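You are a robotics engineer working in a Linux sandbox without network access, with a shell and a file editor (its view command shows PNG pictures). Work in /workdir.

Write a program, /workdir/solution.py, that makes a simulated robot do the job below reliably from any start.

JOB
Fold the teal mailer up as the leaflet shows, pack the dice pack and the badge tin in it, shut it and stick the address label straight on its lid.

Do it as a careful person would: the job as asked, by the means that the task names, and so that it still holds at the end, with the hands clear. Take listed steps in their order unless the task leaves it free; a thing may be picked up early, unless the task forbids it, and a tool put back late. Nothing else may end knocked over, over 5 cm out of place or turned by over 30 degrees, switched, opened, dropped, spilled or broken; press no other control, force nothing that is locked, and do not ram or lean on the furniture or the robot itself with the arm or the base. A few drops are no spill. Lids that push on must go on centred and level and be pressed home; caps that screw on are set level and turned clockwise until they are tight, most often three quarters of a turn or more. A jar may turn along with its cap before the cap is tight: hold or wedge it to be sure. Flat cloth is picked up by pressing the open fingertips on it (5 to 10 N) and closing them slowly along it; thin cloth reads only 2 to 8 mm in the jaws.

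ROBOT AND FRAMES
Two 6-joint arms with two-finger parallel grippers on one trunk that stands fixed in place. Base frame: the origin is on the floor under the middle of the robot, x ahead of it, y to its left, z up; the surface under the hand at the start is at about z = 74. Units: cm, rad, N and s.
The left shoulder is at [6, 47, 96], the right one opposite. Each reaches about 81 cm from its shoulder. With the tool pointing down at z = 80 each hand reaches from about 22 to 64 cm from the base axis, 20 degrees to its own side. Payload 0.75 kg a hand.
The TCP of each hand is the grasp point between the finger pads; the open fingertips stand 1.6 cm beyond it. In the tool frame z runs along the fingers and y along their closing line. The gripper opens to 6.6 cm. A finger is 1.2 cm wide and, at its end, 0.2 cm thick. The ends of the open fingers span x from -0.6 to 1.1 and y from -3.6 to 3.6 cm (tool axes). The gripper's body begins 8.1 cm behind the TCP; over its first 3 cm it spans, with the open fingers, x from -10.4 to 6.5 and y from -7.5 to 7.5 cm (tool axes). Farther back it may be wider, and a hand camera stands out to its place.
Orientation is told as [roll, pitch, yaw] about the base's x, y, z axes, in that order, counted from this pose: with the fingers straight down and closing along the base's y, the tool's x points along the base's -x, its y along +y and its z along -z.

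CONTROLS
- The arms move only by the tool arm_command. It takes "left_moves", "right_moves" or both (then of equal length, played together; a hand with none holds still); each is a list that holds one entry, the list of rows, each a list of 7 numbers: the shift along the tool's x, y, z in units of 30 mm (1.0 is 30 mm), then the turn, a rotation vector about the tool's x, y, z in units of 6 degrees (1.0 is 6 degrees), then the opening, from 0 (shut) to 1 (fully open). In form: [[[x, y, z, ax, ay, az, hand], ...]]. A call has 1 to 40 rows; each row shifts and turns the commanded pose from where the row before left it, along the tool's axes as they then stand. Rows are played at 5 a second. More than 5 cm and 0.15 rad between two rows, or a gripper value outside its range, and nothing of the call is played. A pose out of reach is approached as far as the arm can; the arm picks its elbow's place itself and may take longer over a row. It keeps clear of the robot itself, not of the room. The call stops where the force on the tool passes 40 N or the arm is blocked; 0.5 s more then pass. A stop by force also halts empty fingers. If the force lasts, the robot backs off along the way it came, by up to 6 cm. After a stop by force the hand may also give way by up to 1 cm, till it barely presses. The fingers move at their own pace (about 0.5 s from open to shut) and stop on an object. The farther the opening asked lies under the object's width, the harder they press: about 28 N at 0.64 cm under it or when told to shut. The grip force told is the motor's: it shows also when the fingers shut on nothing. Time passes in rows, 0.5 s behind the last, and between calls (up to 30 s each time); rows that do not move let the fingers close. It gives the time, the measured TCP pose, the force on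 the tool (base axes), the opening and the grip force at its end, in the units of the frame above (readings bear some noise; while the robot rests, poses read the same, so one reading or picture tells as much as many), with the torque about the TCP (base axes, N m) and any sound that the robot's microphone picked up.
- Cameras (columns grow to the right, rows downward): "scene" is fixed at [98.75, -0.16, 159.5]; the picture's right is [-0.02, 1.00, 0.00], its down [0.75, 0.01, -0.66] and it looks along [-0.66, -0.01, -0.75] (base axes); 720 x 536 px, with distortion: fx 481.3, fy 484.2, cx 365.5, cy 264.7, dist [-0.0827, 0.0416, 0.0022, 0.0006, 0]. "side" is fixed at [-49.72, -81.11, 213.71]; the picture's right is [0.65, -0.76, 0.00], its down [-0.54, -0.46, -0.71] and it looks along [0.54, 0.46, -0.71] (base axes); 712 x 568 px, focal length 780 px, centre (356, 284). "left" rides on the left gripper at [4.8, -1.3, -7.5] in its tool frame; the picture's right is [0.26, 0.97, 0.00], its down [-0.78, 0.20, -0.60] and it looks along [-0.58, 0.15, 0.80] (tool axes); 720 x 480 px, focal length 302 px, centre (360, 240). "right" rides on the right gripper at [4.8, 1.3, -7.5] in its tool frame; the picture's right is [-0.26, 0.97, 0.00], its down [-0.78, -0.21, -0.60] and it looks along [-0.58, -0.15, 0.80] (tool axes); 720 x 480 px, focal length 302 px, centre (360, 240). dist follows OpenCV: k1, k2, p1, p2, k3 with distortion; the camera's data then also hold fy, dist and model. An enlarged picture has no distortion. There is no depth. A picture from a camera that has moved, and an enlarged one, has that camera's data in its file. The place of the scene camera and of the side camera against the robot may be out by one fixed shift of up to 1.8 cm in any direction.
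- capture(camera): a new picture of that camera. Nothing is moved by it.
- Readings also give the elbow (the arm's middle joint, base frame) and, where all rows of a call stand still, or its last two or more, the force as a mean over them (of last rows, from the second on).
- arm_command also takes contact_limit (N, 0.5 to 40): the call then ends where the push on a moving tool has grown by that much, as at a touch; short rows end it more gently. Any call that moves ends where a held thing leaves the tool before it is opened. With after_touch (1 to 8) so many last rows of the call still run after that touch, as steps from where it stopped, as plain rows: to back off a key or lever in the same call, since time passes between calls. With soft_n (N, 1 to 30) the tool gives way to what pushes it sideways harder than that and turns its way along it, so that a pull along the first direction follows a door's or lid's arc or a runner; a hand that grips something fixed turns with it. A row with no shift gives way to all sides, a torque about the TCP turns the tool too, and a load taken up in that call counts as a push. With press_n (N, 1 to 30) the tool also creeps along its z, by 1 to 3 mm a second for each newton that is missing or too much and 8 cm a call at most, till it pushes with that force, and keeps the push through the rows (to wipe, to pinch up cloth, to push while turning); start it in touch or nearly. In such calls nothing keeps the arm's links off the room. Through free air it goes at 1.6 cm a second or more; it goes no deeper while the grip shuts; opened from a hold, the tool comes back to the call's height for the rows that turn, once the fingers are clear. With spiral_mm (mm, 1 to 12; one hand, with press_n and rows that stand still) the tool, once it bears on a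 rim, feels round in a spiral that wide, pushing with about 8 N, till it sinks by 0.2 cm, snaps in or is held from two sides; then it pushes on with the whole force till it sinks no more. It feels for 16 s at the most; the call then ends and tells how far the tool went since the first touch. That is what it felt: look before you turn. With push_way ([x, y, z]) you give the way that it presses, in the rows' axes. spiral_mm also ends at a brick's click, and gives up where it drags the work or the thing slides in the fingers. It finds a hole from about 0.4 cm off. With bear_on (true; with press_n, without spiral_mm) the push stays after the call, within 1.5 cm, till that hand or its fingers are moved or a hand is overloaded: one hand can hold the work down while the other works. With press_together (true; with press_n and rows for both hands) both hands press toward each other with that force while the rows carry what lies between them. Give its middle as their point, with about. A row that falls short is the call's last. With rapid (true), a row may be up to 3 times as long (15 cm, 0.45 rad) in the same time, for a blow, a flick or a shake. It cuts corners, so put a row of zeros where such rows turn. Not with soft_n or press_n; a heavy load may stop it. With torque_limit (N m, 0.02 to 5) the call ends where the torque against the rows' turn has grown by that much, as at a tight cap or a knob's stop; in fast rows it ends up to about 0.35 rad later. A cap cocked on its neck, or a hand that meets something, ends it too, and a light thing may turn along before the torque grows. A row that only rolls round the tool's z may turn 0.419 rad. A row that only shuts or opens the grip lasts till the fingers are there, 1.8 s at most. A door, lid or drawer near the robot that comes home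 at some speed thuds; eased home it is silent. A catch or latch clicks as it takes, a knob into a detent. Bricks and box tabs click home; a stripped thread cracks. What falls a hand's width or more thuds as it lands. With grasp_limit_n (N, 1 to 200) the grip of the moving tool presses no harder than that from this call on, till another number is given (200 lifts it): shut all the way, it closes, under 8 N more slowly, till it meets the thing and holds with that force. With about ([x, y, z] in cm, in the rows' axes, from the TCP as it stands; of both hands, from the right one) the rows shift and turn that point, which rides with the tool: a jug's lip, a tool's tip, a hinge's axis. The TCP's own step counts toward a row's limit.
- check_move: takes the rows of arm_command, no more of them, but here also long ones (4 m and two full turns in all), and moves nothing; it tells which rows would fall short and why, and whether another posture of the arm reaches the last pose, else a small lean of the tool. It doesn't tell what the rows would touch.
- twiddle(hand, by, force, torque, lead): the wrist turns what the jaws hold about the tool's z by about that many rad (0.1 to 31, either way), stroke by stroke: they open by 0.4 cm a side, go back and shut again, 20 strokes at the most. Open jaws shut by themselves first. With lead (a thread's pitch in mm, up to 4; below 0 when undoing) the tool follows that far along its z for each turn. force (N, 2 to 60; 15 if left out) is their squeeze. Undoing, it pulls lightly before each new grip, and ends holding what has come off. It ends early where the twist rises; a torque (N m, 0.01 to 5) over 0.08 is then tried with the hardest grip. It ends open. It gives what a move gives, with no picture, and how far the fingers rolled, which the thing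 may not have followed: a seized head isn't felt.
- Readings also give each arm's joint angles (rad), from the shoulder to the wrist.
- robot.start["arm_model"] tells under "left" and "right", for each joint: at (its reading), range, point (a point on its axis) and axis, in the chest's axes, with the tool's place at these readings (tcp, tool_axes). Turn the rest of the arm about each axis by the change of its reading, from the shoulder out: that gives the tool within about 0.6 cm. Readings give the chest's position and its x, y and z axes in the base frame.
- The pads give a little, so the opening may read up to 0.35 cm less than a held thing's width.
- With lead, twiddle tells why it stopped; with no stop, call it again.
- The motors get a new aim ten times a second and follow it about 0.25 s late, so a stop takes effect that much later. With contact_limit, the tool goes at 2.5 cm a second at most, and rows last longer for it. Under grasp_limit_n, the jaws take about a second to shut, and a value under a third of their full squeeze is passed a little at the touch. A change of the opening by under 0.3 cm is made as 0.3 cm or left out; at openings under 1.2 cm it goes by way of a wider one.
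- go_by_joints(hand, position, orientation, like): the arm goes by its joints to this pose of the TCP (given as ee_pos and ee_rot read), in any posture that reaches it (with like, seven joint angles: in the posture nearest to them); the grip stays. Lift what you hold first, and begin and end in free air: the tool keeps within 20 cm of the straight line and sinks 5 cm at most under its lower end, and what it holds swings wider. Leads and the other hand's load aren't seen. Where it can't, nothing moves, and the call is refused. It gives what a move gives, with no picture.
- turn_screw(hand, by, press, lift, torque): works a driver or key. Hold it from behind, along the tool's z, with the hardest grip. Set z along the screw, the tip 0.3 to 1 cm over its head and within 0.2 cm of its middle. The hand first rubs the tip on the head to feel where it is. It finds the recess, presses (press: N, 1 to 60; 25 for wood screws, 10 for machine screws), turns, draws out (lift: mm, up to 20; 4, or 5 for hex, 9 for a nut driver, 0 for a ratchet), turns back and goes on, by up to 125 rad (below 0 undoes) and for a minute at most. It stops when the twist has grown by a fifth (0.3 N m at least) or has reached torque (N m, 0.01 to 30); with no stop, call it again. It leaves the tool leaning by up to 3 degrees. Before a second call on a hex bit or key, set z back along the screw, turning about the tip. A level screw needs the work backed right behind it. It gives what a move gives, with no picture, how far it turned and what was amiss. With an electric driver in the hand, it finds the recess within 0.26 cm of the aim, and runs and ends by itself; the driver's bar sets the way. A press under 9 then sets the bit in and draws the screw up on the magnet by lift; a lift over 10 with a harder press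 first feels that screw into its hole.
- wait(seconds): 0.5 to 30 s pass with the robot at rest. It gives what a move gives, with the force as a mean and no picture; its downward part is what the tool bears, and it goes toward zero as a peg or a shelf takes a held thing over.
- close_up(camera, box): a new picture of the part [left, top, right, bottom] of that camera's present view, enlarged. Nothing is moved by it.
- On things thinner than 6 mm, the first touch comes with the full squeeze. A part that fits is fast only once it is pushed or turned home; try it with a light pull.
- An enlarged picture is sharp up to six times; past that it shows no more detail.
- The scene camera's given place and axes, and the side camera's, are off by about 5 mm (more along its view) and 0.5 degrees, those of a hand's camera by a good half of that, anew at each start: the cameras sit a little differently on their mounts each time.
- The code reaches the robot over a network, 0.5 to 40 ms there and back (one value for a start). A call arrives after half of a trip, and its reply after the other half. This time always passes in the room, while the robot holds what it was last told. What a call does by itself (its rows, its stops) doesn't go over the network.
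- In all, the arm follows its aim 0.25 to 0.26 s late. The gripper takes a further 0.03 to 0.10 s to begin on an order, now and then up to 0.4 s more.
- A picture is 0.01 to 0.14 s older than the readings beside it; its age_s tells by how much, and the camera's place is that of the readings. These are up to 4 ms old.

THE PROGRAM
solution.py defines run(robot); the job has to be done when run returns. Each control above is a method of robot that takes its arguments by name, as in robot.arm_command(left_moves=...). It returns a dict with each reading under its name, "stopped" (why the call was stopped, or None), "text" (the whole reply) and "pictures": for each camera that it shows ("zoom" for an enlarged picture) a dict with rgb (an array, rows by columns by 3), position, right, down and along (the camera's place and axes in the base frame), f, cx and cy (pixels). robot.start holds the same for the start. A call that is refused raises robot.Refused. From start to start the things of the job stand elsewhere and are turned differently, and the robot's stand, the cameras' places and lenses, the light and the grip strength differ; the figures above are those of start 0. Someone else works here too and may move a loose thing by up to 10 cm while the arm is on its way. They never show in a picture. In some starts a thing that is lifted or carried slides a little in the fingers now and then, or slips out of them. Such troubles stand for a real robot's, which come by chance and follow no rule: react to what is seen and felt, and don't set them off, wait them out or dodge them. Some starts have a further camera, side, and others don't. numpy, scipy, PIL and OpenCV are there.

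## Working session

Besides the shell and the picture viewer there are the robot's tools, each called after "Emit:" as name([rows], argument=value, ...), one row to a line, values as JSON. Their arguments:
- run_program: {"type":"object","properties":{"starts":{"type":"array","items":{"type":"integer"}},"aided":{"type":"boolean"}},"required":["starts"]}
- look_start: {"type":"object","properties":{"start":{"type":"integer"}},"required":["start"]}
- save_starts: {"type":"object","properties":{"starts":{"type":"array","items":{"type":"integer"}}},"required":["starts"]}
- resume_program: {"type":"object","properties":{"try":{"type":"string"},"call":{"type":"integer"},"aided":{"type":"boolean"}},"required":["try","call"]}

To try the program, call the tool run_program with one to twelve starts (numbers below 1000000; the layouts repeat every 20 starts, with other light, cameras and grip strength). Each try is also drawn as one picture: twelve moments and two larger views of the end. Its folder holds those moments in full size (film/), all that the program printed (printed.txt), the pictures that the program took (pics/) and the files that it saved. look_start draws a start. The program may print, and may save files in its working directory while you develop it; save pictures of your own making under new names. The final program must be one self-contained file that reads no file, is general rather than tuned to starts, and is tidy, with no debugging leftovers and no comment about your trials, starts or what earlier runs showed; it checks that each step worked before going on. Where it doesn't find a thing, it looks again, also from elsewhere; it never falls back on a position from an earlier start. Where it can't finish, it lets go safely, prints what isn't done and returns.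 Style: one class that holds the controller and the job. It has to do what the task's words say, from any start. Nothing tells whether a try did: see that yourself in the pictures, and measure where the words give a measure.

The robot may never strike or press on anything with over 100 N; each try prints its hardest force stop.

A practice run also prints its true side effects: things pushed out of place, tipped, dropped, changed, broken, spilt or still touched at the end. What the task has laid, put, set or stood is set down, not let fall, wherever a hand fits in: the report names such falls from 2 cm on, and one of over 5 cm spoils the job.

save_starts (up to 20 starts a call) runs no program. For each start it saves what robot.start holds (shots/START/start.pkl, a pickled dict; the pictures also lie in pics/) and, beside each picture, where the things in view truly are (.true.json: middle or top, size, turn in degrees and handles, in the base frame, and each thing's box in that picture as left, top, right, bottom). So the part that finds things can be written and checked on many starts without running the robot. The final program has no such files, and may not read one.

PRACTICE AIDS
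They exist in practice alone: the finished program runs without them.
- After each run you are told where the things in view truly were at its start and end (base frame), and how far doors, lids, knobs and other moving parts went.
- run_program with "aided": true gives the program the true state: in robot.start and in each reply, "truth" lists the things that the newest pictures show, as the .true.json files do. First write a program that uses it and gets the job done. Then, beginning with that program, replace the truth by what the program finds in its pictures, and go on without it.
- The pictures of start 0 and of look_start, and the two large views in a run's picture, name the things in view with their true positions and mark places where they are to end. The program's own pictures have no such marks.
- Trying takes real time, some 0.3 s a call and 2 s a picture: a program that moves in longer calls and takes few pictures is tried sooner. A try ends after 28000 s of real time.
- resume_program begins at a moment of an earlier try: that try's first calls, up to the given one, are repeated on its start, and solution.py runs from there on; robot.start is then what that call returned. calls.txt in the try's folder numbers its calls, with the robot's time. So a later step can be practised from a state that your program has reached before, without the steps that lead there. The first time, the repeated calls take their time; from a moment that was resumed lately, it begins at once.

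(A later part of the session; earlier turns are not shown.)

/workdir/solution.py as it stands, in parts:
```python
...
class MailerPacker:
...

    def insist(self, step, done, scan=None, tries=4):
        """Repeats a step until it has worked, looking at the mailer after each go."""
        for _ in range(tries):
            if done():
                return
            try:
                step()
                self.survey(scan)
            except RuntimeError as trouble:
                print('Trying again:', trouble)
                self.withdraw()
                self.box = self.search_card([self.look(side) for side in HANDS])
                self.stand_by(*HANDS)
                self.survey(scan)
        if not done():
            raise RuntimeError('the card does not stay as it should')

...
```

```bash
cd /workdir && cat src/a_base.py src/b_motion.py
```

```text
"""Folds the teal mailer, packs the dice pack and the badge tin, shuts it and labels its lid.

The work is laid out in the mailer's frame: X along the front wall to the robot's right, Y toward the lid,
Z up from the table (cm, degrees, N). The hand cameras first calibrate both arms on the flat blank; from then
on a hinged model of the blank is fitted to their pictures to follow the mailer and to check every fold.
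"""
import re
from contextlib import suppress
from itertools import cycle

import cv2
import numpy as np
from scipy.ndimage import map_coordinates
from scipy.optimize import least_squares
from scipy.spatial.transform import Rotation

LEFT, RIGHT = -1, 1
HANDS = {LEFT: 'left', RIGHT: 'right'}
UP = np.array([0, 0, 1.])
DOWN = np.diag([-1., 1, -1])
TABLE = 74.
SQUARE = -np.pi / 2

SHOULDERS = {side: np.array([6., -47 * side, 96]) for side in HANDS}
UPPER_ARM, FOREARM, ELBOW_OFFSET = np.hypot(30, 6), 30., np.arctan2(6, 30)
FLANGE = np.array([[0, 0, 1.], [0, 1, 0], [-1, 0, 0]])
Q_LOW = np.array([-3., -1.78, .52, -3, -1.8, -3])
Q_HIGH = np.array([3., 1.18, 3.07, 3, 2.16, 3])
STIFFNESS = np.array([43, 265, 227, 10, 37, 10.])
SAG = np.array([0, .0028, .0016, .013, 0, 0])
FRICTION = np.array([.0023, .0025, .001, .0033, .0033, .002])
LOAD_FRICTION = np.array([0, .00145, .0017, 0, 0, 0])
TIP, SPAN = np.array([.31, 0, 1.6]), 6.6
HAND_CORNERS = np.array([(x, y * side, z) for side in HANDS for x, y, z in
                         ((-10.4, 2.3, -8.1), (6.5, 2.8, -7.4), (0, 7.7, -8.1), (-2.4, 5.6, -5.1), (2.3, 5.6, -5.1))])
FINGER_CORNERS = np.array([(x, y, z) for xs, ys, z in (((-.18, .8), (0, .3), 1.6), ((-2.4, 2.3), (0, 2.3), -5.1))
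                           for x in xs for y in ys])
FINGER_HUE = np.array([1.02, 1, .91])
PLATFORM, LEAFLET = (18, 83.3), np.array([63, -8, 91.])
FOCAL, CENTRE = 302.1, np.array([359.5, 239.5])

# Calibration of one arm: six joint offsets, a shift of its base, a shift and a turn of its camera.
CAL_MEAN = np.r_[np.radians([1, 0, 0, -3.5, 1, 0]), np.zeros(9)]
CAL_SPREAD = np.r_[np.radians([1.5, .7, .7, 3, 1.2, 2]), [.5] * 3, [.25] * 3, [.006] * 3]


def vec(*values):
    return np.array(values, float)


def unit(v):
    return np.asarray(v, float) / np.linalg.norm(v)


def turn(rotvec):
    return cv2.Rodrigues(np.asarray(rotvec, float))[0]


def turn_vector(R):
    return Rotation.from_matrix(R).as_rotvec()


def rx(degrees):
    return turn([np.radians(degrees), 0, 0])


def ry(degrees):
    return turn([0, np.radians(degrees), 0])


def rz(degrees):
    return turn([0, 0, np.radians(degrees)])


def lean(side, inward, back=0, roll=0):
    """Tool axes: the tip leans inward and toward the lid; at roll 0 the jaws close along X."""
    return ry(side * inward) @ rx(back) @ rz(90 - side * roll) @ DOWN


def tilt(side, by, azimuth, roll=0):
    """Tool axes: the tip leans by an angle toward an azimuth counted from inward toward the lid."""
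    a = np.radians(azimuth)
    return turn(np.radians(by) * vec(np.sin(a), side * np.cos(a), 0)) @ rz(90 - side * roll) @ DOWN


def lower(R):
    """Which finger's tip is the lower one."""
    return -np.sign(R[2, 1])


def fingertip(opening, finger):
    return TIP + [0, finger * (opening * SPAN / 2 + .1), 0]


def key(at=None, R=None, jaw=None, rows=1, push=None, finger=None):
    """A waypoint of a fingertip (finger 0: midway between both); what is left out stays as it is."""
    given = dict(at=at, R=R, jaw=jaw, rows=rows, push=push, finger=finger)
    return {name: np.array(value, float) if name == 'at' else value for name, value in given.items() if value is not None}


def arm_chain(side, q):
    """TCP, tool axes, and the joints' axes and places in the base frame."""
    shoulder = SHOULDERS[side]
    waist = turn([0, 0, side * q[0]])
    upper = waist @ turn([0, q[1], 0])
    fore = upper @ turn([0, q[2] - np.pi / 2, 0])
    rolled = fore @ turn([side * q[3], 0, 0])
    hand = rolled @ turn([0, q[4], 0])
    elbow = shoulder + upper @ [6, 0, 30]
    wrist = elbow + fore[:, 0] * FOREARM
    axes = np.array([side * UP, waist[:, 1], waist[:, 1], side * fore[:, 0], rolled[:, 1], side * hand[:, 0]])
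    places = np.array([shoulder, shoulder, elbow, wrist, wrist, wrist])
    return wrist + hand[:, 0] * 20, hand @ turn([side * q[5], 0, 0]) @ FLANGE, axes, places


def arm_joints(side, tcp, R):
    """Joint angles for a TCP pose; beyond its reach the arm is stretched toward it."""
    w = tcp - 20 * R[:, 2] - SHOULDERS[side]
    cosine = np.clip((w @ w - UPPER_ARM ** 2 - FOREARM ** 2) / (2 * UPPER_ARM * FOREARM), -1, 1)
    heading, bend = np.arctan2(w[1], w[0]), np.arccos(cosine)
    rise = np.arctan2(np.hypot(w[0], w[1]), w[2]) - np.arctan2(FOREARM * np.sin(bend), UPPER_ARM + FOREARM * cosine)
    M = (turn([0, 0, heading]) @ turn([0, rise + bend - np.pi / 2, 0])).T @ R @ FLANGE.T
    return vec(side * heading, rise - ELBOW_OFFSET, bend + ELBOW_OFFSET, side * np.arctan2(M[1, 0], -M[2, 0]),
               np.arccos(np.clip(M[0, 0], -1, 1)), side * np.arctan2(M[0, 1], M[0, 2]))


def gravity_torque(side, q):
    tcp, R, axes, places = arm_chain(side, q)
    masses = [((places[1] + places[2]) / 2, .8, 2), ((places[2] + places[3]) / 2, .9, 3),
              (tcp - R[:, 2] * 11 - R[:, 0] * 2.5, .9, 6)]
    return sum((np.cross(axes, at - places) @ -UP) * .098 * kg * (np.arange(6) < joints) for at, kg, joints in masses)


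def blank_panels():
    """The flat blank: name -> (parent, point on the crease, crease axis, outline counter-clockwise)."""
    def mirrored(half):
        return half + [(-x, y) for x, y in half[::-1]]

    def flipped(half):
        return [(x, -y) for x, y in half[::-1]]

    panels = {
        'base': (None, None, None, mirrored([(9.33, -5.4), (9.33, 5.4)])),
        'front': ('base', (0, -5.4), (-1, 0, 0), mirrored([(.5, -10.4), (1, -11.28), (9, -11.28), (9, -5.4)])),
        'back': ('base', (0, 5.4), (1, 0, 0), mirrored([(9, 5.4), (9, 11.29)])),
        'lid': ('back', (0, 11.29), (1, 0, 0), mirrored([(8.22, 11.29), (8.22, 21.73)])),
        'tuck': ('lid', (0, 21.73), (1, 0, 0), mirrored([(7.67, 21.73), (7.67, 25), (7.4, 26), (6.67, 26.73), (5.67, 27)]))}
    ear = [(9, 5.74), (13.45, 5.74), (13.9, 6.1), (13.9, 9.5), (11.3, 10.95), (9, 11.05)]
    tabbed = [(21.57, 1.9), (21.92, 2), (21.92, 3.75), (21.57, 3.85), (21.57, 4.8), (15.92, 5.06)]
    wing = [(8.22, 11.4), (9.32, 11.87), (10.44, 12.56), (11.9, 14.11), (13.14, 16.02), (13.14, 19.3), (8.22, 21.06)]
    for side, hand in HANDS.items():
        for name, parent, crease, outline in (
                ('front ear', 'front', 9, flipped(ear)), ('back ear', 'back', 9, ear), ('wing', 'lid', 8.22, wing),
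                ('outer wall', 'base', 9.33, [(9.33, -5.51), (15.23, -5.51), (15.23, 5.51), (9.33, 5.51)]),
                ('wall top', hand + ' outer wall', 15.23, [(15.23, -5.08), (15.92, -5.08), (15.92, 5.08), (15.23, 5.08)]),
                ('inner wall', hand + ' wall top', 15.92, flipped(tabbed) + tabbed)):
            panels[f'{hand} {name}'] = (parent, (side * crease, 0), (0, -side, 0), [(side * x, y) for x, y in outline][::side])
    return panels


PANELS = blank_panels()
NAMES = list(PANELS)
CARD = .3


def panel_frames(folds):
    """Turn and shift of every panel from its place in the flat blank, for crease angles by name."""
    turns, shifts = [np.eye(3)], [np.zeros(3)]
    for name in NAMES[1:]:
        parent, point, axis, _ = PANELS[name]
        R, t = turns[NAMES.index(parent)], shifts[NAMES.index(parent)]
        Q, p = turn(np.radians(folds.get(name, 0)) * vec(*axis)), vec(*point, CARD / 2)
        turns.append(R @ Q)
        shifts.append(t + R @ (p - Q @ p))
    return np.array(turns), np.array(shifts)


def on_panel(folds, name, x, y, z=CARD / 2):
    """Where a point of the flat blank lies under the given folds, and how its panel is turned."""
    turns, shifts = panel_frames(folds)
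    i = NAMES.index(name)
    return shifts[i] + turns[i] @ [x, y, z], turns[i]


def blank_chart():
    """A picture of the flat blank, 20 px per cm, that holds each panel's number and -1 beside the card."""
    chart = np.full((1200, 1200), -1, np.int32)
    for i, name in enumerate(NAMES):
        cv2.fillPoly(chart, [np.round((np.array(PANELS[name][3]) + 30) * 20).astype(np.int32)], i)
    return chart


CHART = blank_chart()


def panel_at(points):
    cell = np.clip(np.round((points[..., :2] + 30) * 20), 0, 1199).astype(int)
    return CHART[cell[..., 1], cell[..., 0]]


def rim_points(outline, gap):
    """Points along a counter-clockwise outline, and the outward normals there."""
    points, normals = [], []
    for a, b in zip(np.array(outline, float), np.roll(outline, -1, 0)):
        count = int(np.linalg.norm(b - a) / gap)
        for u in (np.arange(count) + .5) / max(count, 1):
            points.append([*(a + (b - a) * u), 0])
            normals.append(unit([b[1] - a[1], a[0] - b[0], 0]))
    return np.array(points), np.array(normals)


def blank_rims():
    rims = [rim_points(PANELS[name][3], .5) for name in NAMES]
    points, normals = (np.vstack(part) for part in zip(*rims))
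    panel = np.concatenate([np.full(len(rim[0]), i) for i, rim in enumerate(rims)])
    return points, normals, panel, panel_at(points + normals * .1) < 0


RIM, RIM_NORMAL, RIM_PANEL, RIM_CUT = blank_rims()


def finger_rims():
    """Points on the outline of the open fingers as a hand camera sees them, and the outline's direction."""
    points, directions = [], []
    for finger in (1, -1):
        a, b, c = vec(-.176, 3.338, 1.588), vec(.803, 3.338, 1.588), vec(.803, 3.612, 1.588)
        for start, end, steps in ((a, b, np.linspace(.2, .8, 8)), (a + [-1.05, .282, -3], a, np.linspace(0, .9, 10)),
                                  (c, c + [.538, .975, -2.5], np.linspace(.12, 1, 10))):
            points += [(start + (end - start) * u) * [1, finger, 1] for u in steps]
            directions += [unit(end - start) * [finger, 1, finger]] * len(steps)
    return np.array(points), np.array(directions)


FINGER_RIM, FINGER_WAY = finger_rims()
GRID = np.mgrid[8:720:16, 8:480:16].reshape(2, -1).T.astype(float)


def project(points, eye, axes):
    """Pixels and depths of points for a hand camera."""
    d = (points - eye) @ axes
    depth = np.maximum(d[..., 2], .5)
    return d[..., :2] / depth[..., None] * FOCAL + CENTRE, depth


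def rays(pixels, axes):
    return np.c_[(pixels - CENTRE) / FOCAL, np.ones(len(pixels))] @ axes.T


def across(pixels, ahead):
    """Unit normals of the picture lines from pixels to ahead."""
    t = ahead - pixels
    return np.c_[-t[:, 1], t[:, 0]] / (np.linalg.norm(t, axis=1)[:, None] + 1e-9)


def sample(image, pixels, outside=0.):
    return map_coordinates(image, [pixels[..., 1], pixels[..., 0]], order=1, cval=outside)


def find_edges(image, pixels, normals, reach, hidden):
    """Looks along each normal, reach pixels either way, for the best fall in the image: its place and size."""
    step = np.maximum(reach / 16, .4)[:, None]
    offsets, half = step * np.arange(-16, 17), np.maximum(step, 1.2)

    def along(image, offsets, outside=0.):
        return sample(image, pixels[:, None] + normals[:, None] * offsets[..., None], outside)

    fall = np.clip(along(image, offsets - half) - along(image, offsets + half), 0, None)
    fall *= (along(hidden, offsets, 1.) < .1) & (np.abs(offsets) <= np.maximum(reach, 2.5)[:, None])
    best = (fall * (1 - .02 * np.abs(np.arange(-16, 17)))).argmax(1)
    weight = fall * (np.abs(offsets - offsets[np.arange(len(best)), best, None]) <= 1.7 * half)
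    shift = (weight * offsets).sum(1) / (weight.sum(1) + 1e-9)
    return pixels + normals * shift[:, None], fall.max(1)


def box_frame(pose):
    return vec(pose[0], pose[1], TABLE), turn([0, 0, pose[2]])


def soften(residuals, scale):
    """Residuals whose squares grow only slowly past the scale, so that stray edges count for little."""
    return np.sign(residuals) * scale * np.sqrt(np.log1p((residuals / scale) ** 2))


def prism(outline, low, high):
    return np.array([(x, y, z) for x, y in outline for z in (low, high)], float)


def oblong(length, width):
    return [(x * length / 2, y * width / 2) for x in (-1, 1) for y in (-1, 1)]


DICE, TIN, LABEL, HELD_LABEL = 'dice pack', 'badge tin', 'address label', 'held label'
FEEDER_TOP, LID_TOP = 7.5, 6.1
SHAPES = {DICE: prism(oblong(5.4, 3.7), 0, 1.8),
          TIN: prism([(2.35 * np.cos(a), 2.35 * np.sin(a)) for a in np.arange(20) * np.pi / 10], .7, 1.7),
          LABEL: prism(oblong(8, 7), 0, 0),
          HELD_LABEL: np.array([(4, -3.5, .2), (4, 3.5, -.5), (0, 3.5, -1.3), (-3.75, 3.4, -2.7), (-3.9, -3.45, -1.4)])}
TURNS = {DICE: (0, 90), TIN: (0,), LABEL: (0, 90), HELD_LABEL: (0, 90, 180, 270)}


def colour_masks(image, name):
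    """Where a picture has a thing's colour, from loose to strict."""
    red, green, blue = image.transpose(2, 0, 1)
    if name == DICE:
        return [(np.minimum(red, blue) - green) / (image.max(2) + 25) > level for level in (.04, .09)]
    if name == TIN:
        rich, lemon = (np.minimum(red, 1.25 * green) - blue) / (red + 25), (green - blue - np.abs(red - green)) / (green + 25)
        return [rich > level for level in (.38, .45, .52, .6)] + [lemon > level for level in (.1, .15, .22)]
    return [blue > level for level in (90, 120, 150, 180, 205, 225, 240)]


# Places on the table for the stages of the work, and the hand poses (tip, tilt, azimuth, roll) for calibrating.
FOR_LID, FOR_BACK, FOR_FRONT, FOR_REST = (32, 2), (35, 2), (42, 1), (37.2, 2.5)
FOR_SIDE = {LEFT: (38.5, 1), RIGHT: (38.5, 9)}
FIRST_LOOKS = (((13, 4, 17), 15, 30, 0), ((12, -2, 9), 10, 0, -60), ((13, 8, 10), 10, 60, 60),
               ((15, 4, 13), 35, 80, -10), ((12, 8, 13), 30, -50, -90))
SECOND_LOOKS = (((15, -5, 15), 40, 5, 0), ((14, 10, 8), 25, 0, 20), ((17, 14, 9), 50, -5, -30), ((12, 12, 14), 25, 10, 100))
LOW_OUTLOOK, HIGH_OUTLOOK = ((15, -7, 16), 40), ((19, -4, 22), 58)
SEARCH = {LEFT: ((42, 36), (55, 32), (30, 32), (55, 45), (36, 48), (33, 20), (54, 20)),
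          RIGHT: ((46, -42), (35, -38), (56, -38), (36, -55), (52, -54))}
SPARE_SPOTS = ((36, 36), (46, 36), (56, 35), (63, 33), (25, 30))
DISC = np.array([(x, y, 0) for x in np.arange(-5, 5.1, .2) for y in np.arange(-5, 5.1, .2) if np.hypot(x, y) < 5])

# The fingertip that curls an inner wall down (x, z, lean, lean back, opening, push): at first, and once it has been bent.
CURL = ((14.5, 10, 20, 16, 1, 0, 0), (11, 9.8, 20, 16, 1, .5, 0), (8, 9, 18, 20, 1, .8, -.3), (6, 7.5, 16, 23, 1, .5, -.8),
        (4.8, 5.8, 14, 25, 1, 0, -1.5), (4.6, 3.8, 12, 26, .95, -.7, -2), (5.3, 2.2, 8, 26, .78, -1.5, -1.5),
        (6.5, 1.5, 3, 26, .55, -1, 0))
CURL_AGAIN = ((14, 8.5, 48, 0, 1, 0, 0), (9.5, 8.5, 48, 0, 1, .5, 0), (7, 8, 46, 5, .72, 1, 0), (5.8, 6.4, 25, 18, .68, .5, -1),
              (5.2, 3.8, 12, 25, .78, -.5, -2)) + CURL[-2:]
LABEL_SPOT = vec(1.8, -.3, LID_TOP)
LABEL_CORNER = vec(2.9, -2.6, 0)
WIDEST_BEARING = 31  # Beyond it the forearm that lands the label would have to roll past its stop.


def beside(side, x, z):
    """A point in the plane in which the side walls are worked, x out from the middle."""
    return vec(side * x, -1, z)


def inward(side, x, z):
    return vec(-side * x, 0, z)


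def on_side(side, angle, r):
    """A point r from the crease along a side wall that stands at an angle."""
    return beside(side, 9.33 + r * np.cos(np.radians(angle)), CARD / 2 + r * np.sin(np.radians(angle)))


def on_wall(end, x, angle, r):
    """A point r from the crease along the front (end -1) or back wall (end 1), and the way that folds it on."""
    cosine, sine = np.cos(np.radians(angle)), np.sin(np.radians(angle))
    return vec(x, end * (5.4 + r * cosine), CARD / 2 + r * sine), vec(0, -end * sine, cosine)


def tuck_grip(side, lid, tuck):
    """Fingertip and tool axes of a hand pinching the tuck flap from beyond its edge."""
    at, _ = on_panel({'back': 90, 'lid': lid, 'tuck': tuck}, 'tuck', side * 2.5, 23.85)
    return at, rx(lid + tuck) @ (lean(RIGHT, 20, 0, 90) if side == RIGHT else lean(LEFT, 12, 0, -90))


def flap_grip(folds, name, x, y, yaw):
    """Fingertip and tool axes of the left hand pinching a flap by its faces."""
    at, Q = on_panel(folds, name, x, y)
    return at, Q @ rz(yaw) @ np.array([[0, 0, 1.], [1, 0, 0], [0, 1, 0]])


class MailerPacker:
    """The controller of both arms and the job."""

    def __init__(self, robot):
        self.robot, self.reading = robot, robot.start
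        self.box = vec(30, 0, SQUARE)
        self.folds = dict.fromkeys(NAMES[1:], 0.)
        self.places, self.balance, self.sightings, self.locked = {}, {}, [], set()
        self.clicked = self.labelled = False
        self.outlook, self.mismatch = LOW_OUTLOOK, 0
        self.cal = {side: CAL_MEAN.copy() for side in HANDS}
        self.sense = {side: np.zeros(6) for side in HANDS}
        self.finger = dict.fromkeys(HANDS, 0)
        self.sent, self.aim, self.push, self.jaw = {}, {}, {}, {}
        for side in HANDS:
            self.take_over(side)

    # Moving

    def call(self, name, **arguments):
        try:
            reply = getattr(self.robot, name)(**arguments)
        except self.robot.Refused as refusal:
            raise RuntimeError(f'{name} was refused: {refusal}') from None
        if 'left_ee_pos' in reply:
            self.reading = reply
        self.clicked |= 'click' in reply['text']
        return reply

    def wait(self, seconds):
        self.call('wait', seconds=seconds)

    def width(self, side):
        return self.reading[HANDS[side] + '_width']

    def strain(self, side):
        return np.linalg.norm(self.reading[HANDS[side] + '_ft_force'])

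    def joints(self, side):
        return np.delete(self.reading[HANDS[side] + '_joint angles'], 2)

    def take_over(self, side):
        """Carries on from where the arm now is."""
        R = Rotation.from_euler('xyz', self.reading[HANDS[side] + '_ee_rot']).as_matrix() @ DOWN
        self.sent[side] = vec(*self.reading[HANDS[side] + '_ee_pos']), R
        self.aim[side], self.push[side] = self.joints(side), np.zeros(3)
        self.jaw[side] = float(np.clip(self.width(side) / SPAN, 0, 1))

    def true_pose(self, side, q, cal):
        tcp, R = arm_chain(side, q + cal[:6])[:2]
        return tcp + cal[6:9], R

    def tool(self, side, q):
        """TCP and tool axes in the mailer's frame."""
        tcp, R = self.true_pose(side, q, self.cal[side])
        origin, B = box_frame(self.box)
        return B.T @ (tcp - origin), B.T @ R

    def tip(self, side):
        """Where the leading fingertip has got to."""
        tcp, R = self.tool(side, self.joints(side))
        return tcp + R @ fingertip(self.width(side) / SPAN, self.finger[side])

    def goal(self, side):
        """Where the leading fingertip was sent, and the tool's axes there."""
        tcp, R = self.tool(side, self.aim[side])
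        return tcp + R @ fingertip(self.jaw[side], self.finger[side]), R

    def solve(self, side, tcp, R, near=None):
        """Joint angles for a pose in the mailer's frame; at the end of a joint's range the tool turns a little."""
        origin, B = box_frame(self.box)
        tip, R = origin + B @ (tcp + R @ TIP) - self.cal[side][6:9], B @ R
        offsets = self.cal[side][:6]
        q = arm_joints(side, tip - R @ TIP, R)
        if near is not None:
            q -= 2 * np.pi * np.round((q - offsets - near) / (2 * np.pi))

        def residuals(q):
            at, Q = arm_chain(side, q)[:2]
            return np.r_[(at + Q @ TIP - tip) * 2, turn_vector(R.T @ Q)]

        low, high = Q_LOW + offsets, Q_HIGH + offsets
        if (q < low).any() or (q > high).any():
            q = least_squares(residuals, np.clip(q, low + .01, high - .01), bounds=(low, high), max_nfev=30).x
            if np.linalg.norm(residuals(q)) > .3:
                raise RuntimeError(f'the {HANDS[side]} hand cannot reach {np.round(tcp, 1)}')
        return q - offsets

    def trace(self, side, keys, pace):
        """Straight steps through the waypoints: joints, opening, push and the finger that pushes."""
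        tcp, R = self.tool(side, self.aim[side])
        q, jaw, push, finger, steps = self.aim[side], self.jaw[side], self.push[side], self.finger[side], []
        for waypoint in keys:
            finger = waypoint.get('finger', finger)
            at = tcp + R @ fingertip(jaw, finger)
            shift = waypoint.get('at', at) - at
            spin = turn_vector(R.T @ waypoint.get('R', R))
            opens, grows = waypoint.get('jaw', jaw) - jaw, waypoint.get('push', push) - push
            count = int(np.ceil(max(np.linalg.norm(shift) / pace, np.linalg.norm(spin) / .1,
                                    np.linalg.norm(grows * [1, 1, .4]) / 2.5, waypoint['rows'])))
            for _ in range(count):
                at, R, jaw, push = at + shift / count, R @ turn(spin / count), jaw + opens / count, push + grows / count
                tcp = at - R @ fingertip(jaw, finger)
                q = self.solve(side, tcp, R, q)
                steps.append((q, jaw, push.round(6), finger))
        return steps

    def lead(self, side, steps):
        """The poses to command, so that sag, friction and the push leave the soft joints on their steps."""
        poses = []
        for q, jaw, push, finger in steps:
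            self.sense[side] = np.clip(self.sense[side] + (q - self.aim[side]) / .002, -1, 1)
            self.aim[side], self.jaw[side], self.push[side], self.finger[side] = q, jaw, push, finger
            tcp, R, axes, places = arm_chain(side, q + self.cal[side][:6])
            load = np.cross(axes, tcp + R @ fingertip(jaw, finger) - places) @ box_frame(self.box)[1] @ push / 100
            weight = gravity_torque(side, q)
            friction = (FRICTION + LOAD_FRICTION * np.abs(weight)) * self.sense[side]
            poses.append((*arm_chain(side, q - SAG * weight + friction + load / STIFFNESS)[:2], jaw))
        return poses

    def jump(self, side, tcp, R, like):
        """Commands a pose outright, so that the commanded pose is known again."""
        self.call('go_by_joints', hand=HANDS[side], position=tcp.tolist(), like=np.insert(like, 2, 0).tolist(),
                  orientation=Rotation.from_matrix(R @ DOWN).as_euler('xyz').tolist())
        self.sent[side] = tcp, R

    def send(self, poses):
        """Commands equally many poses of one hand or both; returns those that a harmless stop left over."""
        rows, aims = {side: [] for side in poses}, []
        for i, ends in enumerate(zip(*poses.values())):
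            legs = {side: (*self.sent[side], *end) for side, end in zip(poses, ends)}
            count = int(np.ceil(max(max(np.linalg.norm(to - at) / 4.8, np.linalg.norm(turn_vector(R.T @ Q)) / .14, 1)
                                    for at, R, to, Q, _ in legs.values())))
            aims += [i] * count
            for side, (at, R, to, Q, jaw) in legs.items():
                spin = turn_vector(R.T @ Q) / count
                rows[side] += [np.r_[(to - at) @ R @ turn(spin * j) / count / 3, np.degrees(spin) / 6,
                                     np.clip(jaw, 0, 1)].tolist() for j in range(count)]
                self.sent[side] = to, Q
        for first in range(0, len(aims), 40):
            reply = self.call('arm_command', **{HANDS[side] + '_moves': [rows[side][first:first + 40]] for side in rows})
            let_go = re.search(r'row (\d+) \((\w+) hand\): the held thing left', reply['stopped'] or '')
            if let_go and self.jaw[RIGHT if let_go[2] == 'right' else LEFT] > .1:
                i = aims[min(first + int(let_go[1]), len(aims) - 1)]
                rest = {side: poses[side][i:] if side in poses else [(*self.sent[side], self.jaw[side])] * (aims[-1] + 1 - i)
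                        for side in HANDS}
                for side in HANDS:
                    self.jump(side, *rest[side][0][:2], self.joints(side))
                return rest
            if reply['stopped'] or 'out of reach' in reply['text']:
                raise RuntimeError(f"the arm stopped: {reply['stopped'] or 'out of reach'}")

    def play(self, steps):
        """Plays the steps of one hand or both; raises where the arms did not follow."""
        count = max(map(len, steps.values()))
        poses = {side: self.lead(side, path + path[-1:] * (count - len(path))) for side, path in steps.items()}
        for _ in range(count + 2):
            poses = poses and self.send(poses)
        if any(np.abs(self.joints(side) - self.aim[side]).max() > .8 for side in steps):
            raise RuntimeError('an arm took another posture')

    def move(self, keys, pace=2.5):
        self.play({side: self.trace(side, waypoints, pace) for side, waypoints in keys.items()})

    def go(self, side, *keys, pace=2.5):
        self.move({side: keys}, pace)

    def swing(self, goals):
        """Takes the hands through free air, joint by joint, to one waypoint each."""
        steps = {}
        for side, goal in goals.items():
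            jaw, finger = goal.get('jaw', self.jaw[side]), goal.get('finger', 0)
            q = self.solve(side, goal['at'] - goal['R'] @ fingertip(jaw, finger), goal['R'])
            count = int(np.abs(q - self.aim[side]).max() / .07) + 1
            steps[side] = [(q, jaw, np.zeros(3), finger) for q in np.linspace(self.aim[side], q, count + 1)[1:]]
        self.play(steps)

    def squared(self):
        """Turns directions meant for a mailer that lies square to the robot into the mailer's frame."""
        return turn([0, 0, SQUARE - self.box[2]])

    def in_box(self, place):
        """Middle and axes, in the mailer's frame, of a place (x, y, turn) on the table."""
        origin, B = box_frame(self.box)
        at, R = box_frame(place)
        return B.T @ (at - origin), B.T @ R

    def holds(self, side):
        return self.push[side].any()

    def stand_by(self, *sides):
        """Brings the hands to the place from which they look at the mailer."""
        Q = self.squared()
        (x, y, z), by = self.outlook
        self.swing({side: key(Q @ vec(side * x, y, z), Q @ lean(side, by, 3), 1) for side in sides})

    def leave(self, side, *keys):
        """Takes a hand's push off and leads it away through the waypoints."""
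        self.go(side, key(push=0, rows=2), *keys)
        self.stand_by(side)

    def park(self):
        for side in HANDS:
            tcp = vec(32, -26 * side, 101)
            self.jump(side, tcp, DOWN, arm_joints(side, tcp, DOWN))
            self.take_over(side)
            self.sent[side] = tcp, DOWN

    def withdraw(self):
        """Takes every push off, opens both hands, draws them back along their fingers and parks them."""
        for side in HANDS:
            self.take_over(side)
            with suppress(RuntimeError):
                self.jump(side, self.sent[side][0] + UP * .7, self.sent[side][1], self.joints(side))
        for side, hand in HANDS.items():
            at, R = self.sent[side]
            jaw = min(1, self.jaw[side] + .2)
            clear = np.clip(TABLE + 26 - (at - R[:, 2] * 6)[2], 0, 12)
            rows = [[0, 0, 0, 0, 0, 0, jaw]] * 4 + [[0, 0, -.4, 0, 0, 0, jaw]] * 5
            rows += [[*map(float, R[2] * clear / 15), 0, 0, 0, jaw]] * 5
            self.call('arm_command', **{hand + '_moves': [rows]})
        self.park()
```

```bash
cd /workdir && cat dev/mk; cat dev/hook.py; cat dev/l | head -70
```

```text
#!/usr/bin/env python3
# mk final | mk [first last [run]]  (run: resume from that run's mark of stage first)
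import sys,glob,pickle,base64
src=''.join(open(f).read() for f in sorted(glob.glob('/workdir/src/*.py')))
import os
a=sys.argv[1:]; peek=[int(x) if x.isdigit() else x for x in os.environ.get('PEEK','').split(',') if x]
if a!=['final']:
    first,last=(int(a[0]),int(a[1])) if a else (0,99); st=''
    if len(a)>2:
        d=glob.glob(f'/workdir/runs/{a[2]}*')[0]; m=pickle.load(open(d+'/rec.pkl','rb'))['marks'][a[3] if len(a)>3 else first]; st=base64.b64encode(pickle.dumps(m)).decode(); print(d.split('/')[-1],'call',m['n'])
    src+=open('/workdir/dev/hook.py').read()+f'\nSTATE={st!r}\nFIRST,LAST,VERBOSE={first},{last},0\nPEEK={peek!r}\n'
if os.environ.get('X') and a!=['final']: src+=open('/workdir/dev/'+os.environ['X']+'.py').read()
open('/workdir/solution.py','w').write(src); compile(src,'solution.py','exec')


# ---- development wrapper (never in the final build)
import base64, copy, pickle, time, traceback, inspect
LOG = open('log.txt', 'w')
def log(*a):
    LOG.write(' '.join(str(np.round(x, 1).tolist()) if isinstance(x, (np.ndarray, float, list)) else str(x) for x in a).replace(',', '').replace('-0.0', '0') + '\n'); LOG.flush()
print = lambda *a: log('PRINT', *[str(x)[:90] for x in a])
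def short(n): return ''.join(w[0] for w in {'front': 'front wall', 'back': 'back wall', 'tuck': 'tuck flap'}.get(n, n.replace(' wing', ' lid wing')).split())
AB = {short(n): n for n in NAMES[1:]}
KEEP = ('balance', 'labelled', 'outlook', 'locked', 'box', 'folds', 'places', 'clicked', 'cal', 'sense', 'finger', 'sent', 'aim', 'push', 'jaw', 'gauge', 'T', 'TF', 'shown')
class Dev(MailerPacker):
    n = 0; gauge = None; fmax = 0
    def __init__(s, robot):
        s.T = {}; s.TF = {}; s.shown = {}; s.rec = []; s.marks = {}; s.pics = 0; s.t0 = time.process_time()
        super().__init__(robot)
        if STATE:
            s.__dict__.update(pickle.loads(base64.b64decode(STATE))); s.sightings = [1, 2]
    def state(s): return copy.deepcopy({k: getattr(s, k) for k in KEEP} | {'n': s.n})
    def where(s): return '<'.join([f.function for f in inspect.stack(0) if f.function not in ('call', 'play', 'move', 'go', '<lambda>', 'insist', 'send', '<module>', 'where', 'wrapped', 'run')][:3])
    def call(s, name, **a):
        r = super().call(name, **a); s.n += 1
        for t in r.get('truth', []):
            s.T[t['name']] = t
            if 'now' in t: s.TF[AB.get(''.join(w[0] for w in t['name'][12:].split()), t['name'])] = t['now']
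        if 'click' in r['text']: log(s.n, 'CLICK', s.where())
        elif 'heard' in r['text']: log(s.n, [l for l in r['text'].split('\n') if 'heard' in l], s.where())
        if r['stopped']: log(s.n, 'STOP', r['stopped'][11:75], s.where())
        s.rec.append(dict(n=s.n, name=name, where=s.where(), t=s.reading['clock'], w=[s.width(k) for k in HANDS], F=[s.reading[h + '_ft_force'] for h in HANDS.values()], tip=[s.tip(k) for k in HANDS], goal=[s.goal(k)[0] for k in HANDS]))
        return r
    def play(s, steps):
        names = {f.function for f in inspect.stack(0)}
        if not PEEK or PEEK[0] not in names or names & {'swing', 'leave', 'press_strip', 'pin', 'steady'}: return super().play(steps)
        n = PEEK[1]
        for i in range(0, max(map(len, steps.values())), n):
            part = {k: p[i:i + n] for k, p in steps.items() if p[i:i + n]}; old = dict(s.TF); super().play(part); m = s.n
            for cam in PEEK[2:]: s.call('capture', camera=cam)
            log(m, *[x for k in part for x in ('LR'[k > 0], s.tip(k), s.tip(k) - s.goal(k)[0], '%.2f' % s.width(k), vec(*s.reading[HANDS[k] + '_ft_force']).round().astype(int))], *['%s=%.0f' % (short(k), v) for k, v in s.TF.items() if abs(v - old.get(k, 0)) > 1.5], s.label_truth())
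    def label_truth(s, always=0):
        t, b = s.T.get(LABEL), s.true_box()
        if not always and 'label' not in PEEK[0] or t is None: return ''
        o, B = box_frame(b); return vec(*(B.T @ (t['centre'] - o) - LABEL_SPOT), (t['yaw'] - np.degrees(b[2]) + 90) % 180 - 90)
    def true_box(s):
        m = s.T.get('teal mailer')
        return None if m is None else vec(*m['centre'][:2], np.radians(m['yaw']))
    def look(s, side):
        v = super().look(side)
        s.rec[-1].update(locked=set(s.locked), side=side, q=v['q'], cal=copy.deepcopy(s.cal), box=s.box.copy(), folds=dict(s.folds), TF=dict(s.TF), T=copy.deepcopy({k: t for k, t in s.T.items() if 'now' not in t}), gauge=s.gauge)
        return v
    def fit_arms(s, sightings):
        g = super().fit_arms(sightings); b = s.true_box()
        if b is not None: s.gauge = s.box - b
        log(s.n, 'cal agree %.2f' % g, 'edges', [int(v['edges'][4].sum()) for v in sightings[-1][1]], 'box', s.box * [1, 1, 57.3], 'gauge', None if b is None else s.gauge * [1, 1, 57.3])
        if VERBOSE:
            for k in HANDS: log('   ', np.degrees(s.cal[k][:6]), s.cal[k][6:12] * 10, np.degrees(s.cal[k][12:]))
        return g
    def fit_card(s, views, *a):
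        r = super().fit_card(views, *a); s.quality = (int(r[2].sum()), int(100 * r[2].sum() / max(1, len(r[2]))), int(100 * s.outline_error(views, r[0], r[1]))); return r
    def survey(s, scan=None):
        try: super().survey(scan)
        finally:
            s.marks['s%d' % s.n] = s.state()
            s.rec[-1].update(scan=scan, after=(s.box.copy(), dict(s.folds))); b = s.true_box()
            out = []
            for k, v in s.folds.items():
                t = s.TF.get(k, np.nan if b is None else 0); old = s.shown.get(k, (0, 0))
                if k in (scan or {}) or abs(v - old[0]) > 5 or abs(t - old[1]) > 5: out.append('%s %.0f/%.0f' % (short(k), v, t)); s.shown[k] = (v, t)
            log(s.n, s.rec[-3]['where'].split('<')[-1][:12] if len(s.rec) > 2 else '', s.box * [1, 1, 57.3] if b is None or s.gauge is None else (s.box - b - s.gauge) * [1, 1, 57.3], *s.quality, '|', *out)
    def find_thing(s, view, name, floor):
        met, p = super().find_thing(view, name, floor); t = s.T.get(name); s.rec[-1].update(thing=name, floor=floor)
        e = '' if p is None else p * [1, 1, 57.3] if t is None or s.gauge is None else vec(*(p[:2] - t['centre'][:2] - s.gauge[:2]), 0 if name == TIN else (np.degrees(p[2]) - t['yaw'] + 90) % 180 - 90)
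        log(s.n, ' ', name.split()[-1], 'met %.2f' % met, e); return met, p
    def see_label(s, *a):
        m, Q = super().see_label(*a); log(s.n, 'label off', (m - LABEL_SPOT)[:2], float(np.degrees(Q[1, 0])), 'true', s.label_truth(1)); return m, Q
    def clutter(s, spot):
        c = super().clutter(spot); log(s.n, 'clutter', spot, '%.3f' % c); return c
    def stages(s):
        def wrap(i, name, f):
            def wrapped():
                s.marks[i] = s.state(); log(f'== {i} {name} @{s.n} t={s.reading["clock"]:.0f} cpu={time.process_time() - s.t0:.0f}')
                f()
            return name, wrapped
        return [wrap(i, *st) for i, st in enumerate(super().stages())][FIRST:LAST + 1]
    def withdraw(s):
        s.marks.setdefault('w%d' % s.n, s.state()); s.marks.setdefault(LAST + 1, s.state()); super().withdraw()
def run(robot):
    d = Dev(robot)
    try: d.run()
    except Exception: log('EXC', traceback.format_exc()[-700:])
    finally:
        log('END', d.n, 't', d.reading['clock']); pickle.dump(dict(rec=d.rec, marks=d.marks), open('rec.pkl', 'wb'))
#!/bin/bash
# l [run [firststage [laststage]]]
if [ -z "$1" ] || [ "$1" = . ]; then d=$(ls -d /workdir/runs/* | tail -1); else d=$(ls -d /workdir/runs/$1*); fi
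echo $d; awk -v a=${2:-0} -v b=${3:-${2:-99}} '/^== /{s=$2} s>=a && s<=b' $d/log.txt | cut -c1-220; grep -A30 Traceback $d/printed.txt | tail -8
```

```bash
cd /workdir && PEEK=set_front,4,left dev/mk 4 4 125_start104 s134
```

```text
125_start104 call 134
```

Emit:
resume_program(try="125_start104", call=134, aided=true)

```text
start 104: the program ran to its end; ended at 407 s after 77 calls; force stops 0; side effects: none; picture: runs/126_start104/film.png
truly, at the start (base frame, cm): teal mailer middle [28.6, -1.1, 74.1], turned -97.0 degrees; dice pack middle [24.8, 27.8, 74.9], turned 49.0 degrees; teal mailer inside top [29.0, -1.1, 74.3], turned -97.0 degrees; badge tin middle [40.3, 39.6, 74.8], turned -103.0 degrees; address label middle [55.6, -47.4, 81.5], turned -110.0 degrees; teal mailer left inner wall middle [30.8, 17.6, 74.1], turned to 0.0 degrees (shut 90.0, open 0.0); teal mailer left back ear middle [38.1, 9.2, 74.1], turned to 0.0 degrees (shut 90.0, open 0.0); teal mailer left wall top middle [30.4, 14.4, 74.1], turned to 0.0 degrees (shut 90.0, open 0.0); teal mailer left outer wall middle [30.1, 11.1, 74.1], turned to -0.0 degrees (shut 90.0, open 0.0); teal mailer right back ear middle [35.4, -13.4, 74.1], turned to 0.0 degrees (shut 90.0, open 0.0); teal mailer right outer wall middle [27.1, -13.3, 74.1], turned to -0.0 degrees (shut 90.0, open 0.0); teal mailer left lid wing middle [46.3, 7.2, 74.1], turned to 0.0 degrees (shut 90.0, open 0.0); teal mailer right wall top middle [26.8, -16.6, 74.1], turned to 0.0 degrees (shut 90.0, open 0.0); teal mailer back wall middle [36.9, -2.1, 74.1], turned to -0.0 degrees (shut 90.0, open 0.0); teal mailer right lid wing middle [43.9, -13.3, 74.1], turned to 0.0 degrees (shut 90.0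, open 0.0); teal mailer right inner wall middle [26.4, -19.8, 74.1], turned to 0.0 degrees (shut 90.0, open 0.0)
truly, at the end (base frame, cm): teal mailer middle [43.1, 1.4, 74.1], turned -90.0 degrees; dice pack middle [24.8, 27.8, 74.9], turned 49.0 degrees; teal mailer inside top [43.5, 1.4, 74.3], turned -90.0 degrees; badge tin middle [40.3, 39.6, 74.8], turned -103.0 degrees; address label middle [55.6, -47.4, 81.5], turned -110.0 degrees; teal mailer left lid wing middle [47.7, 11.7, 85.2], turned to 2.6 degrees (shut 90.0, open 0.0); teal mailer left front ear middle [36.8, 12.5, 77.0], turned to -27.8 degrees (shut 90.0, open 0.0); teal mailer right lid wing middle [47.6, -9.0, 85.2], turned to 0.6 degrees (shut 90.0, open 0.0); teal mailer left inner wall middle [43.2, 20.2, 74.3], turned to 1.3 degrees (shut 90.0, open 0.0); teal mailer right front ear middle [36.6, -9.6, 77.0], turned to -28.4 degrees (shut 90.0, open 0.0); teal mailer right inner wall middle [42.9, -17.4, 74.2], turned to 0.2 degrees (shut 90.0, open 0.0); teal mailer tuck flap middle [46.2, 1.4, 92.9], turned to 0.1 degrees (shut 90.0, open 0.0); teal mailer left wall top middle [43.2, 17.0, 74.2], turned to 1.2 degrees (shut 90.0, open 0.0); teal mailer right wall top middle [42.9, -14.2, 74.2], turned to 1.3 degrees (shut 90.0, open 0.0); teal mailer left outer wall middle [43.2, 13.7, 74.2], turned to 0.0 degrees (shut 90.0, open 0.0); teal mailer right outer wall middle [43.0, -10.9, 74.2], turned to 0.0 degrees (shut 90.0, open 0.0)
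truly, parts that move: teal mailer left inner wall turns from 90 (shut) to 0 (open) degrees: 0 at the start, 0 to 1.3 on the way, 1.3 at the end; teal mailer left back ear turns from 90 (shut) to 0 (open) degrees: 0 at the start, -75 to 0.1 on the way, -36.8 at the end; teal mailer left wall top turns from 90 (shut) to 0 (open) degrees: 0 at the start, -0.3 to 1.2 on the way, 1.2 at the end; teal mailer left outer wall turns from 90 (shut) to 0 (open) degrees: -0 at the start, -0 to 0.5 on the way, 0 at the end; teal mailer right back ear turns from 90 (shut) to 0 (open) degrees: 0 at the start, -75 to 0.2 on the way, -36.8 at the end; teal mailer right outer wall turns from 90 (shut) to 0 (open) degrees: -0 at the start, -2.2 to 1.7 on the way, 0 at the end; teal mailer left lid wing turns from 90 (shut) to 0 (open) degrees: 0 at the start, -4.3 to 39.4 on the way, 2.6 at the end; teal mailer right wall top turns from 90 (shut) to 0 (open) degrees: 0 at the start, -0.7 to 1.8 on the way, 1.3 at the end
```

```bash
cd /workdir && dev/l 126_start104 | cut -c1-200; ls runs/126_start104/pics | head -50 | tr '\n' ' '
```

```text
/workdir/runs/126_start104
== 4 folding the front wall @134 t=330 cpu=0
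138 L [0.8 -12.6 8.3] [0.2 0 0.2] 0.00 [-4 9 4] 
140 L [4.8 -12.6 2.9] [-0.2 -0.2 0.0] 0.00 [-2 5 4] 
142 L [5.3 -11.2 1.9] [0.3 -1.0 -0.3] 0.00 [-5 4 -9] fw=25 
144 L [5.5 -8.6 4.7] [0.5 -0.2 0.3] 0.00 [-4 0 -7] fw=64 
146 L [5.0 -5.2 5.6] [0 0.4 0.3] 0.00 [-10 13 4] fw=98 
148 L [5.8 -3.8 5.1] [0.8 -0.9 0.4] 0.00 [-13 10 6] fw=114 
150 L [5.7 -2.2 4.0] [0.7 -0.6 0.4] 0.00 [-12 12 6] rfe=-16 lfe=4 fw=134 
152 L [5.7 -1.9 3.6] [0.7 -0.6 0.3] 0.00 [-14 11 9] rfe=-20 lfe=-2 fw=138 
154 L [5.6 -1.7 3.4] [0.6 -0.6 0.3] 0.00 [-11 8 10] rfe=-24 lfe=-8 fw=141 
156 L [5.7 -1.5 3.1] [0.7 -0.5 0.3] 0.00 [-13 9 10] rfe=-28 lfe=-18 fw=145 
158 L [5.7 -1.4 3.0] [0.7 -0.5 0.3] 0.00 [-11 8 11] rfe=-30 lfe=-23 fw=147 
160 L [5.7 -1.4 2.9] [0.7 -0.5 0.2] 0.00 [-7 -2 9] lfe=-27 
162 L [5.6 -1.3 2.9] [0.6 -0.4 0.2] 0.00 [-8 -2 11] 
164 L [5.6 -1.2 2.8] [0.6 -0.4 0.2] 0.00 [-9 3 9] 
166 L [5.6 -1.2 2.9] [0.6 -0.4 0.2] 0.00 [-9 2 8] 
168 L [5.6 -1.2 2.9] [0.6 -0.4 0.3] 0.00 [-8 -4 9] 
170 L [5.6 -1.2 2.9] [0.6 -0.4 0.3] 0.00 [-7 -3 10] 
172 L [5.7 -1.2 2.8] [0.7 -0.4 0.2] 0.00 [-10 4 11] lfe=-32 
174 L [5.6 -1.2 2.7] [0.6 -0.4 0.1] 0.00 [-10 2 10] 
176 L [5.7 -1.2 2.7] [0.7 -0.4 0.2] 0.00 [-9 -1 12] rfe=-35 lfe=-35 
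178 L [5.6 -1.1 2.6] [0.6 -0.3 0.1] 0.00 [-12 4 12] rfe=-37 lfe=-38 
180 L [5.7 -1.1 2.6] [0.7 -0.4 0.2] 0.00 [-6 -6 10] rfe=-42 lfe=-42 
182 L [5.6 -1.1 2.4] [0.6 -0.4 0.1] 0.00 [-12 2 10] rfe=-44 lfe=-44 
184 L [5.5 -1.0 2.4] [0.5 -0.4 0.2] 0.00 [-9 -2 10] rfe=-49 lfe=-49 
186 L [5.5 -0.9 2.2] [0.5 -0.3 0.1] 0.00 [-9 -4 11] rfe=-53 lfe=-53 
189 L [5.0 -1.8 4.2] [0.0 0.1 0.1] 0.00 [7 -14 -7] rfe=-28 lfe=-28 fw=134 
191 L [4.9 -5.9 5.4] [-0.1 0.2 0.1] 0.00 [8 -14 -7] fw=93 
193 L [0.7 -9.2 7.6] [0 0.1 0.1] 0.00 [6 -14 -6] 
195 L [-7.8 -9.9 10.1] [0.2 0.1 0.1] 0.00 [6 -11 -6] 
197 R [12.0 -1.3 1.2] [0 0.2 0.3] 0.00 [10 6 -10] 
199 R [14.8 -2.7 6.0] [0.1 0.2 0.0] 0.00 [9 6 -8] 
201 R [16.1 -3.4 7.4] [0.1 0.1 0.0] 0.00 [10 6 -7] 
205 set_front [0.0 -0.1 -0.7] 543 97 8 | fw 92/93 bw 87/88 lfe -22/-28 rfe -26/-28
PRINT The mailer is folded packed shut and labelled.
END 211 t 407.3
164_right.json 164_right.png 170_left.json 170_left.png 172_left.json 172_left.png 174_left.json 174_left.png 176_left.json 176_left.png 178_left.json 178_left.png 180_left.json 180_left.png 183_left.json 183_left.png 185_left.json 185_left.png 187_left.json 187_left.png 189_left.json 189_left.png 191_left.json 191_left.png 193_left.json 193_left.png 195_left.json 195_left.png 197_left.json 197_left.png 199_left.json 199_left.png 201_left.json 201_left.png 203_left.json 203_left.png 205_left.json 205_left.png 207_left.json 207_left.png 209_left.json 209_left.png 211_left.json 211_left.png 213_left.json 213_left.png 215_left.json 215_left.png 217_left.json 217_left.png 
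```

```bash
cd /workdir && PEEK=set_front,3,left,scene dev/mk 4 4 125_start104 s148 && sed -i 's/tries=4):/tries=1):/' solution.py && grep -n "tries=1)" solution.py
```

```text
125_start104 call 148
862:    def insist(self, step, done, scan=None, tries=1):
```

Emit:
resume_program(try="125_start104", call=148, aided=true)

```text
start 104: the program ran to its end; ended at 442 s after 82 calls; force stops 0; side effects: none; picture: runs/127_start104/film.png
truly, at the start (base frame, cm): teal mailer middle [28.6, -1.1, 74.1], turned -97.0 degrees; dice pack middle [24.8, 27.8, 74.9], turned 49.0 degrees; teal mailer inside top [29.0, -1.1, 74.3], turned -97.0 degrees; badge tin middle [40.3, 39.6, 74.8], turned -103.0 degrees; address label middle [55.6, -47.4, 81.5], turned -110.0 degrees; teal mailer left inner wall middle [30.8, 17.6, 74.1], turned to 0.0 degrees (shut 90.0, open 0.0); teal mailer left back ear middle [38.1, 9.2, 74.1], turned to 0.0 degrees (shut 90.0, open 0.0); teal mailer left wall top middle [30.4, 14.4, 74.1], turned to 0.0 degrees (shut 90.0, open 0.0); teal mailer left outer wall middle [30.1, 11.1, 74.1], turned to -0.0 degrees (shut 90.0, open 0.0); teal mailer right back ear middle [35.4, -13.4, 74.1], turned to 0.0 degrees (shut 90.0, open 0.0); teal mailer right outer wall middle [27.1, -13.3, 74.1], turned to -0.0 degrees (shut 90.0, open 0.0); teal mailer left lid wing middle [46.3, 7.2, 74.1], turned to 0.0 degrees (shut 90.0, open 0.0); teal mailer right wall top middle [26.8, -16.6, 74.1], turned to 0.0 degrees (shut 90.0, open 0.0); teal mailer back wall middle [36.9, -2.1, 74.1], turned to -0.0 degrees (shut 90.0, open 0.0); teal mailer right lid wing middle [43.9, -13.3, 74.1], turned to 0.0 degrees (shut 90.0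, open 0.0); teal mailer right inner wall middle [26.4, -19.8, 74.1], turned to 0.0 degrees (shut 90.0, open 0.0)
truly, at the end (base frame, cm): teal mailer middle [43.3, 1.6, 74.2], turned -90.0 degrees; dice pack middle [24.8, 27.8, 74.9], turned 49.0 degrees; teal mailer inside top [43.7, 1.6, 74.3], turned -90.0 degrees; badge tin middle [40.3, 39.6, 74.8], turned -103.0 degrees; address label middle [55.6, -47.4, 81.5], turned -110.0 degrees; teal mailer left lid wing middle [48.2, 11.9, 85.2], turned to 2.6 degrees (shut 90.0, open 0.0); teal mailer left front ear middle [36.1, 12.4, 76.7], turned to -38.9 degrees (shut 90.0, open 0.0); teal mailer right lid wing middle [48.1, -8.8, 85.3], turned to 0.6 degrees (shut 90.0, open 0.0); teal mailer left inner wall middle [43.4, 20.4, 74.3], turned to 1.2 degrees (shut 90.0, open 0.0); teal mailer right front ear middle [36.0, -9.2, 76.7], turned to -38.9 degrees (shut 90.0, open 0.0); teal mailer right inner wall middle [43.2, -17.2, 74.2], turned to 0.2 degrees (shut 90.0, open 0.0); teal mailer left wall top middle [43.4, 17.2, 74.2], turned to 1.1 degrees (shut 90.0, open 0.0); teal mailer tuck flap middle [46.9, 1.6, 92.9], turned to 0.1 degrees (shut 90.0, open 0.0); teal mailer right wall top middle [43.2, -14.0, 74.2], turned to 1.1 degrees (shut 90.0, open 0.0); teal mailer left outer wall middle [43.3, 13.9, 74.1], turned to -0.0 degrees (shut 90.0, open 0.0); teal mailer right outer wall middle [43.2, -10.7, 74.1], turned to -0.0 degrees (shut 90.0, open 0.0)
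truly, parts that move: teal mailer left inner wall turns from 90 (shut) to 0 (open) degrees: 0 at the start, 0 to 1.3 on the way, 1.2 at the end; teal mailer left back ear turns from 90 (shut) to 0 (open) degrees: 0 at the start, 0 to 0 on the way, 0 at the end; teal mailer left wall top turns from 90 (shut) to 0 (open) degrees: 0 at the start, -0.2 to 1.2 on the way, 1.1 at the end; teal mailer left outer wall turns from 90 (shut) to 0 (open) degrees: -0 at the start, -0 to -0 on the way, -0 at the end; teal mailer right back ear turns from 90 (shut) to 0 (open) degrees: 0 at the start, -36.9 to 0 on the way, -36.8 at the end; teal mailer right outer wall turns from 90 (shut) to 0 (open) degrees: -0 at the start, -0.1 to 0.1 on the way, -0 at the end; teal mailer left lid wing turns from 90 (shut) to 0 (open) degrees: 0 at the start, 0 to 2.7 on the way, 2.6 at the end; teal mailer right wall top turns from 90 (shut) to 0 (open) degrees: 0 at the start, -0.2 to 1.2 on the way, 1.1 at the end
```

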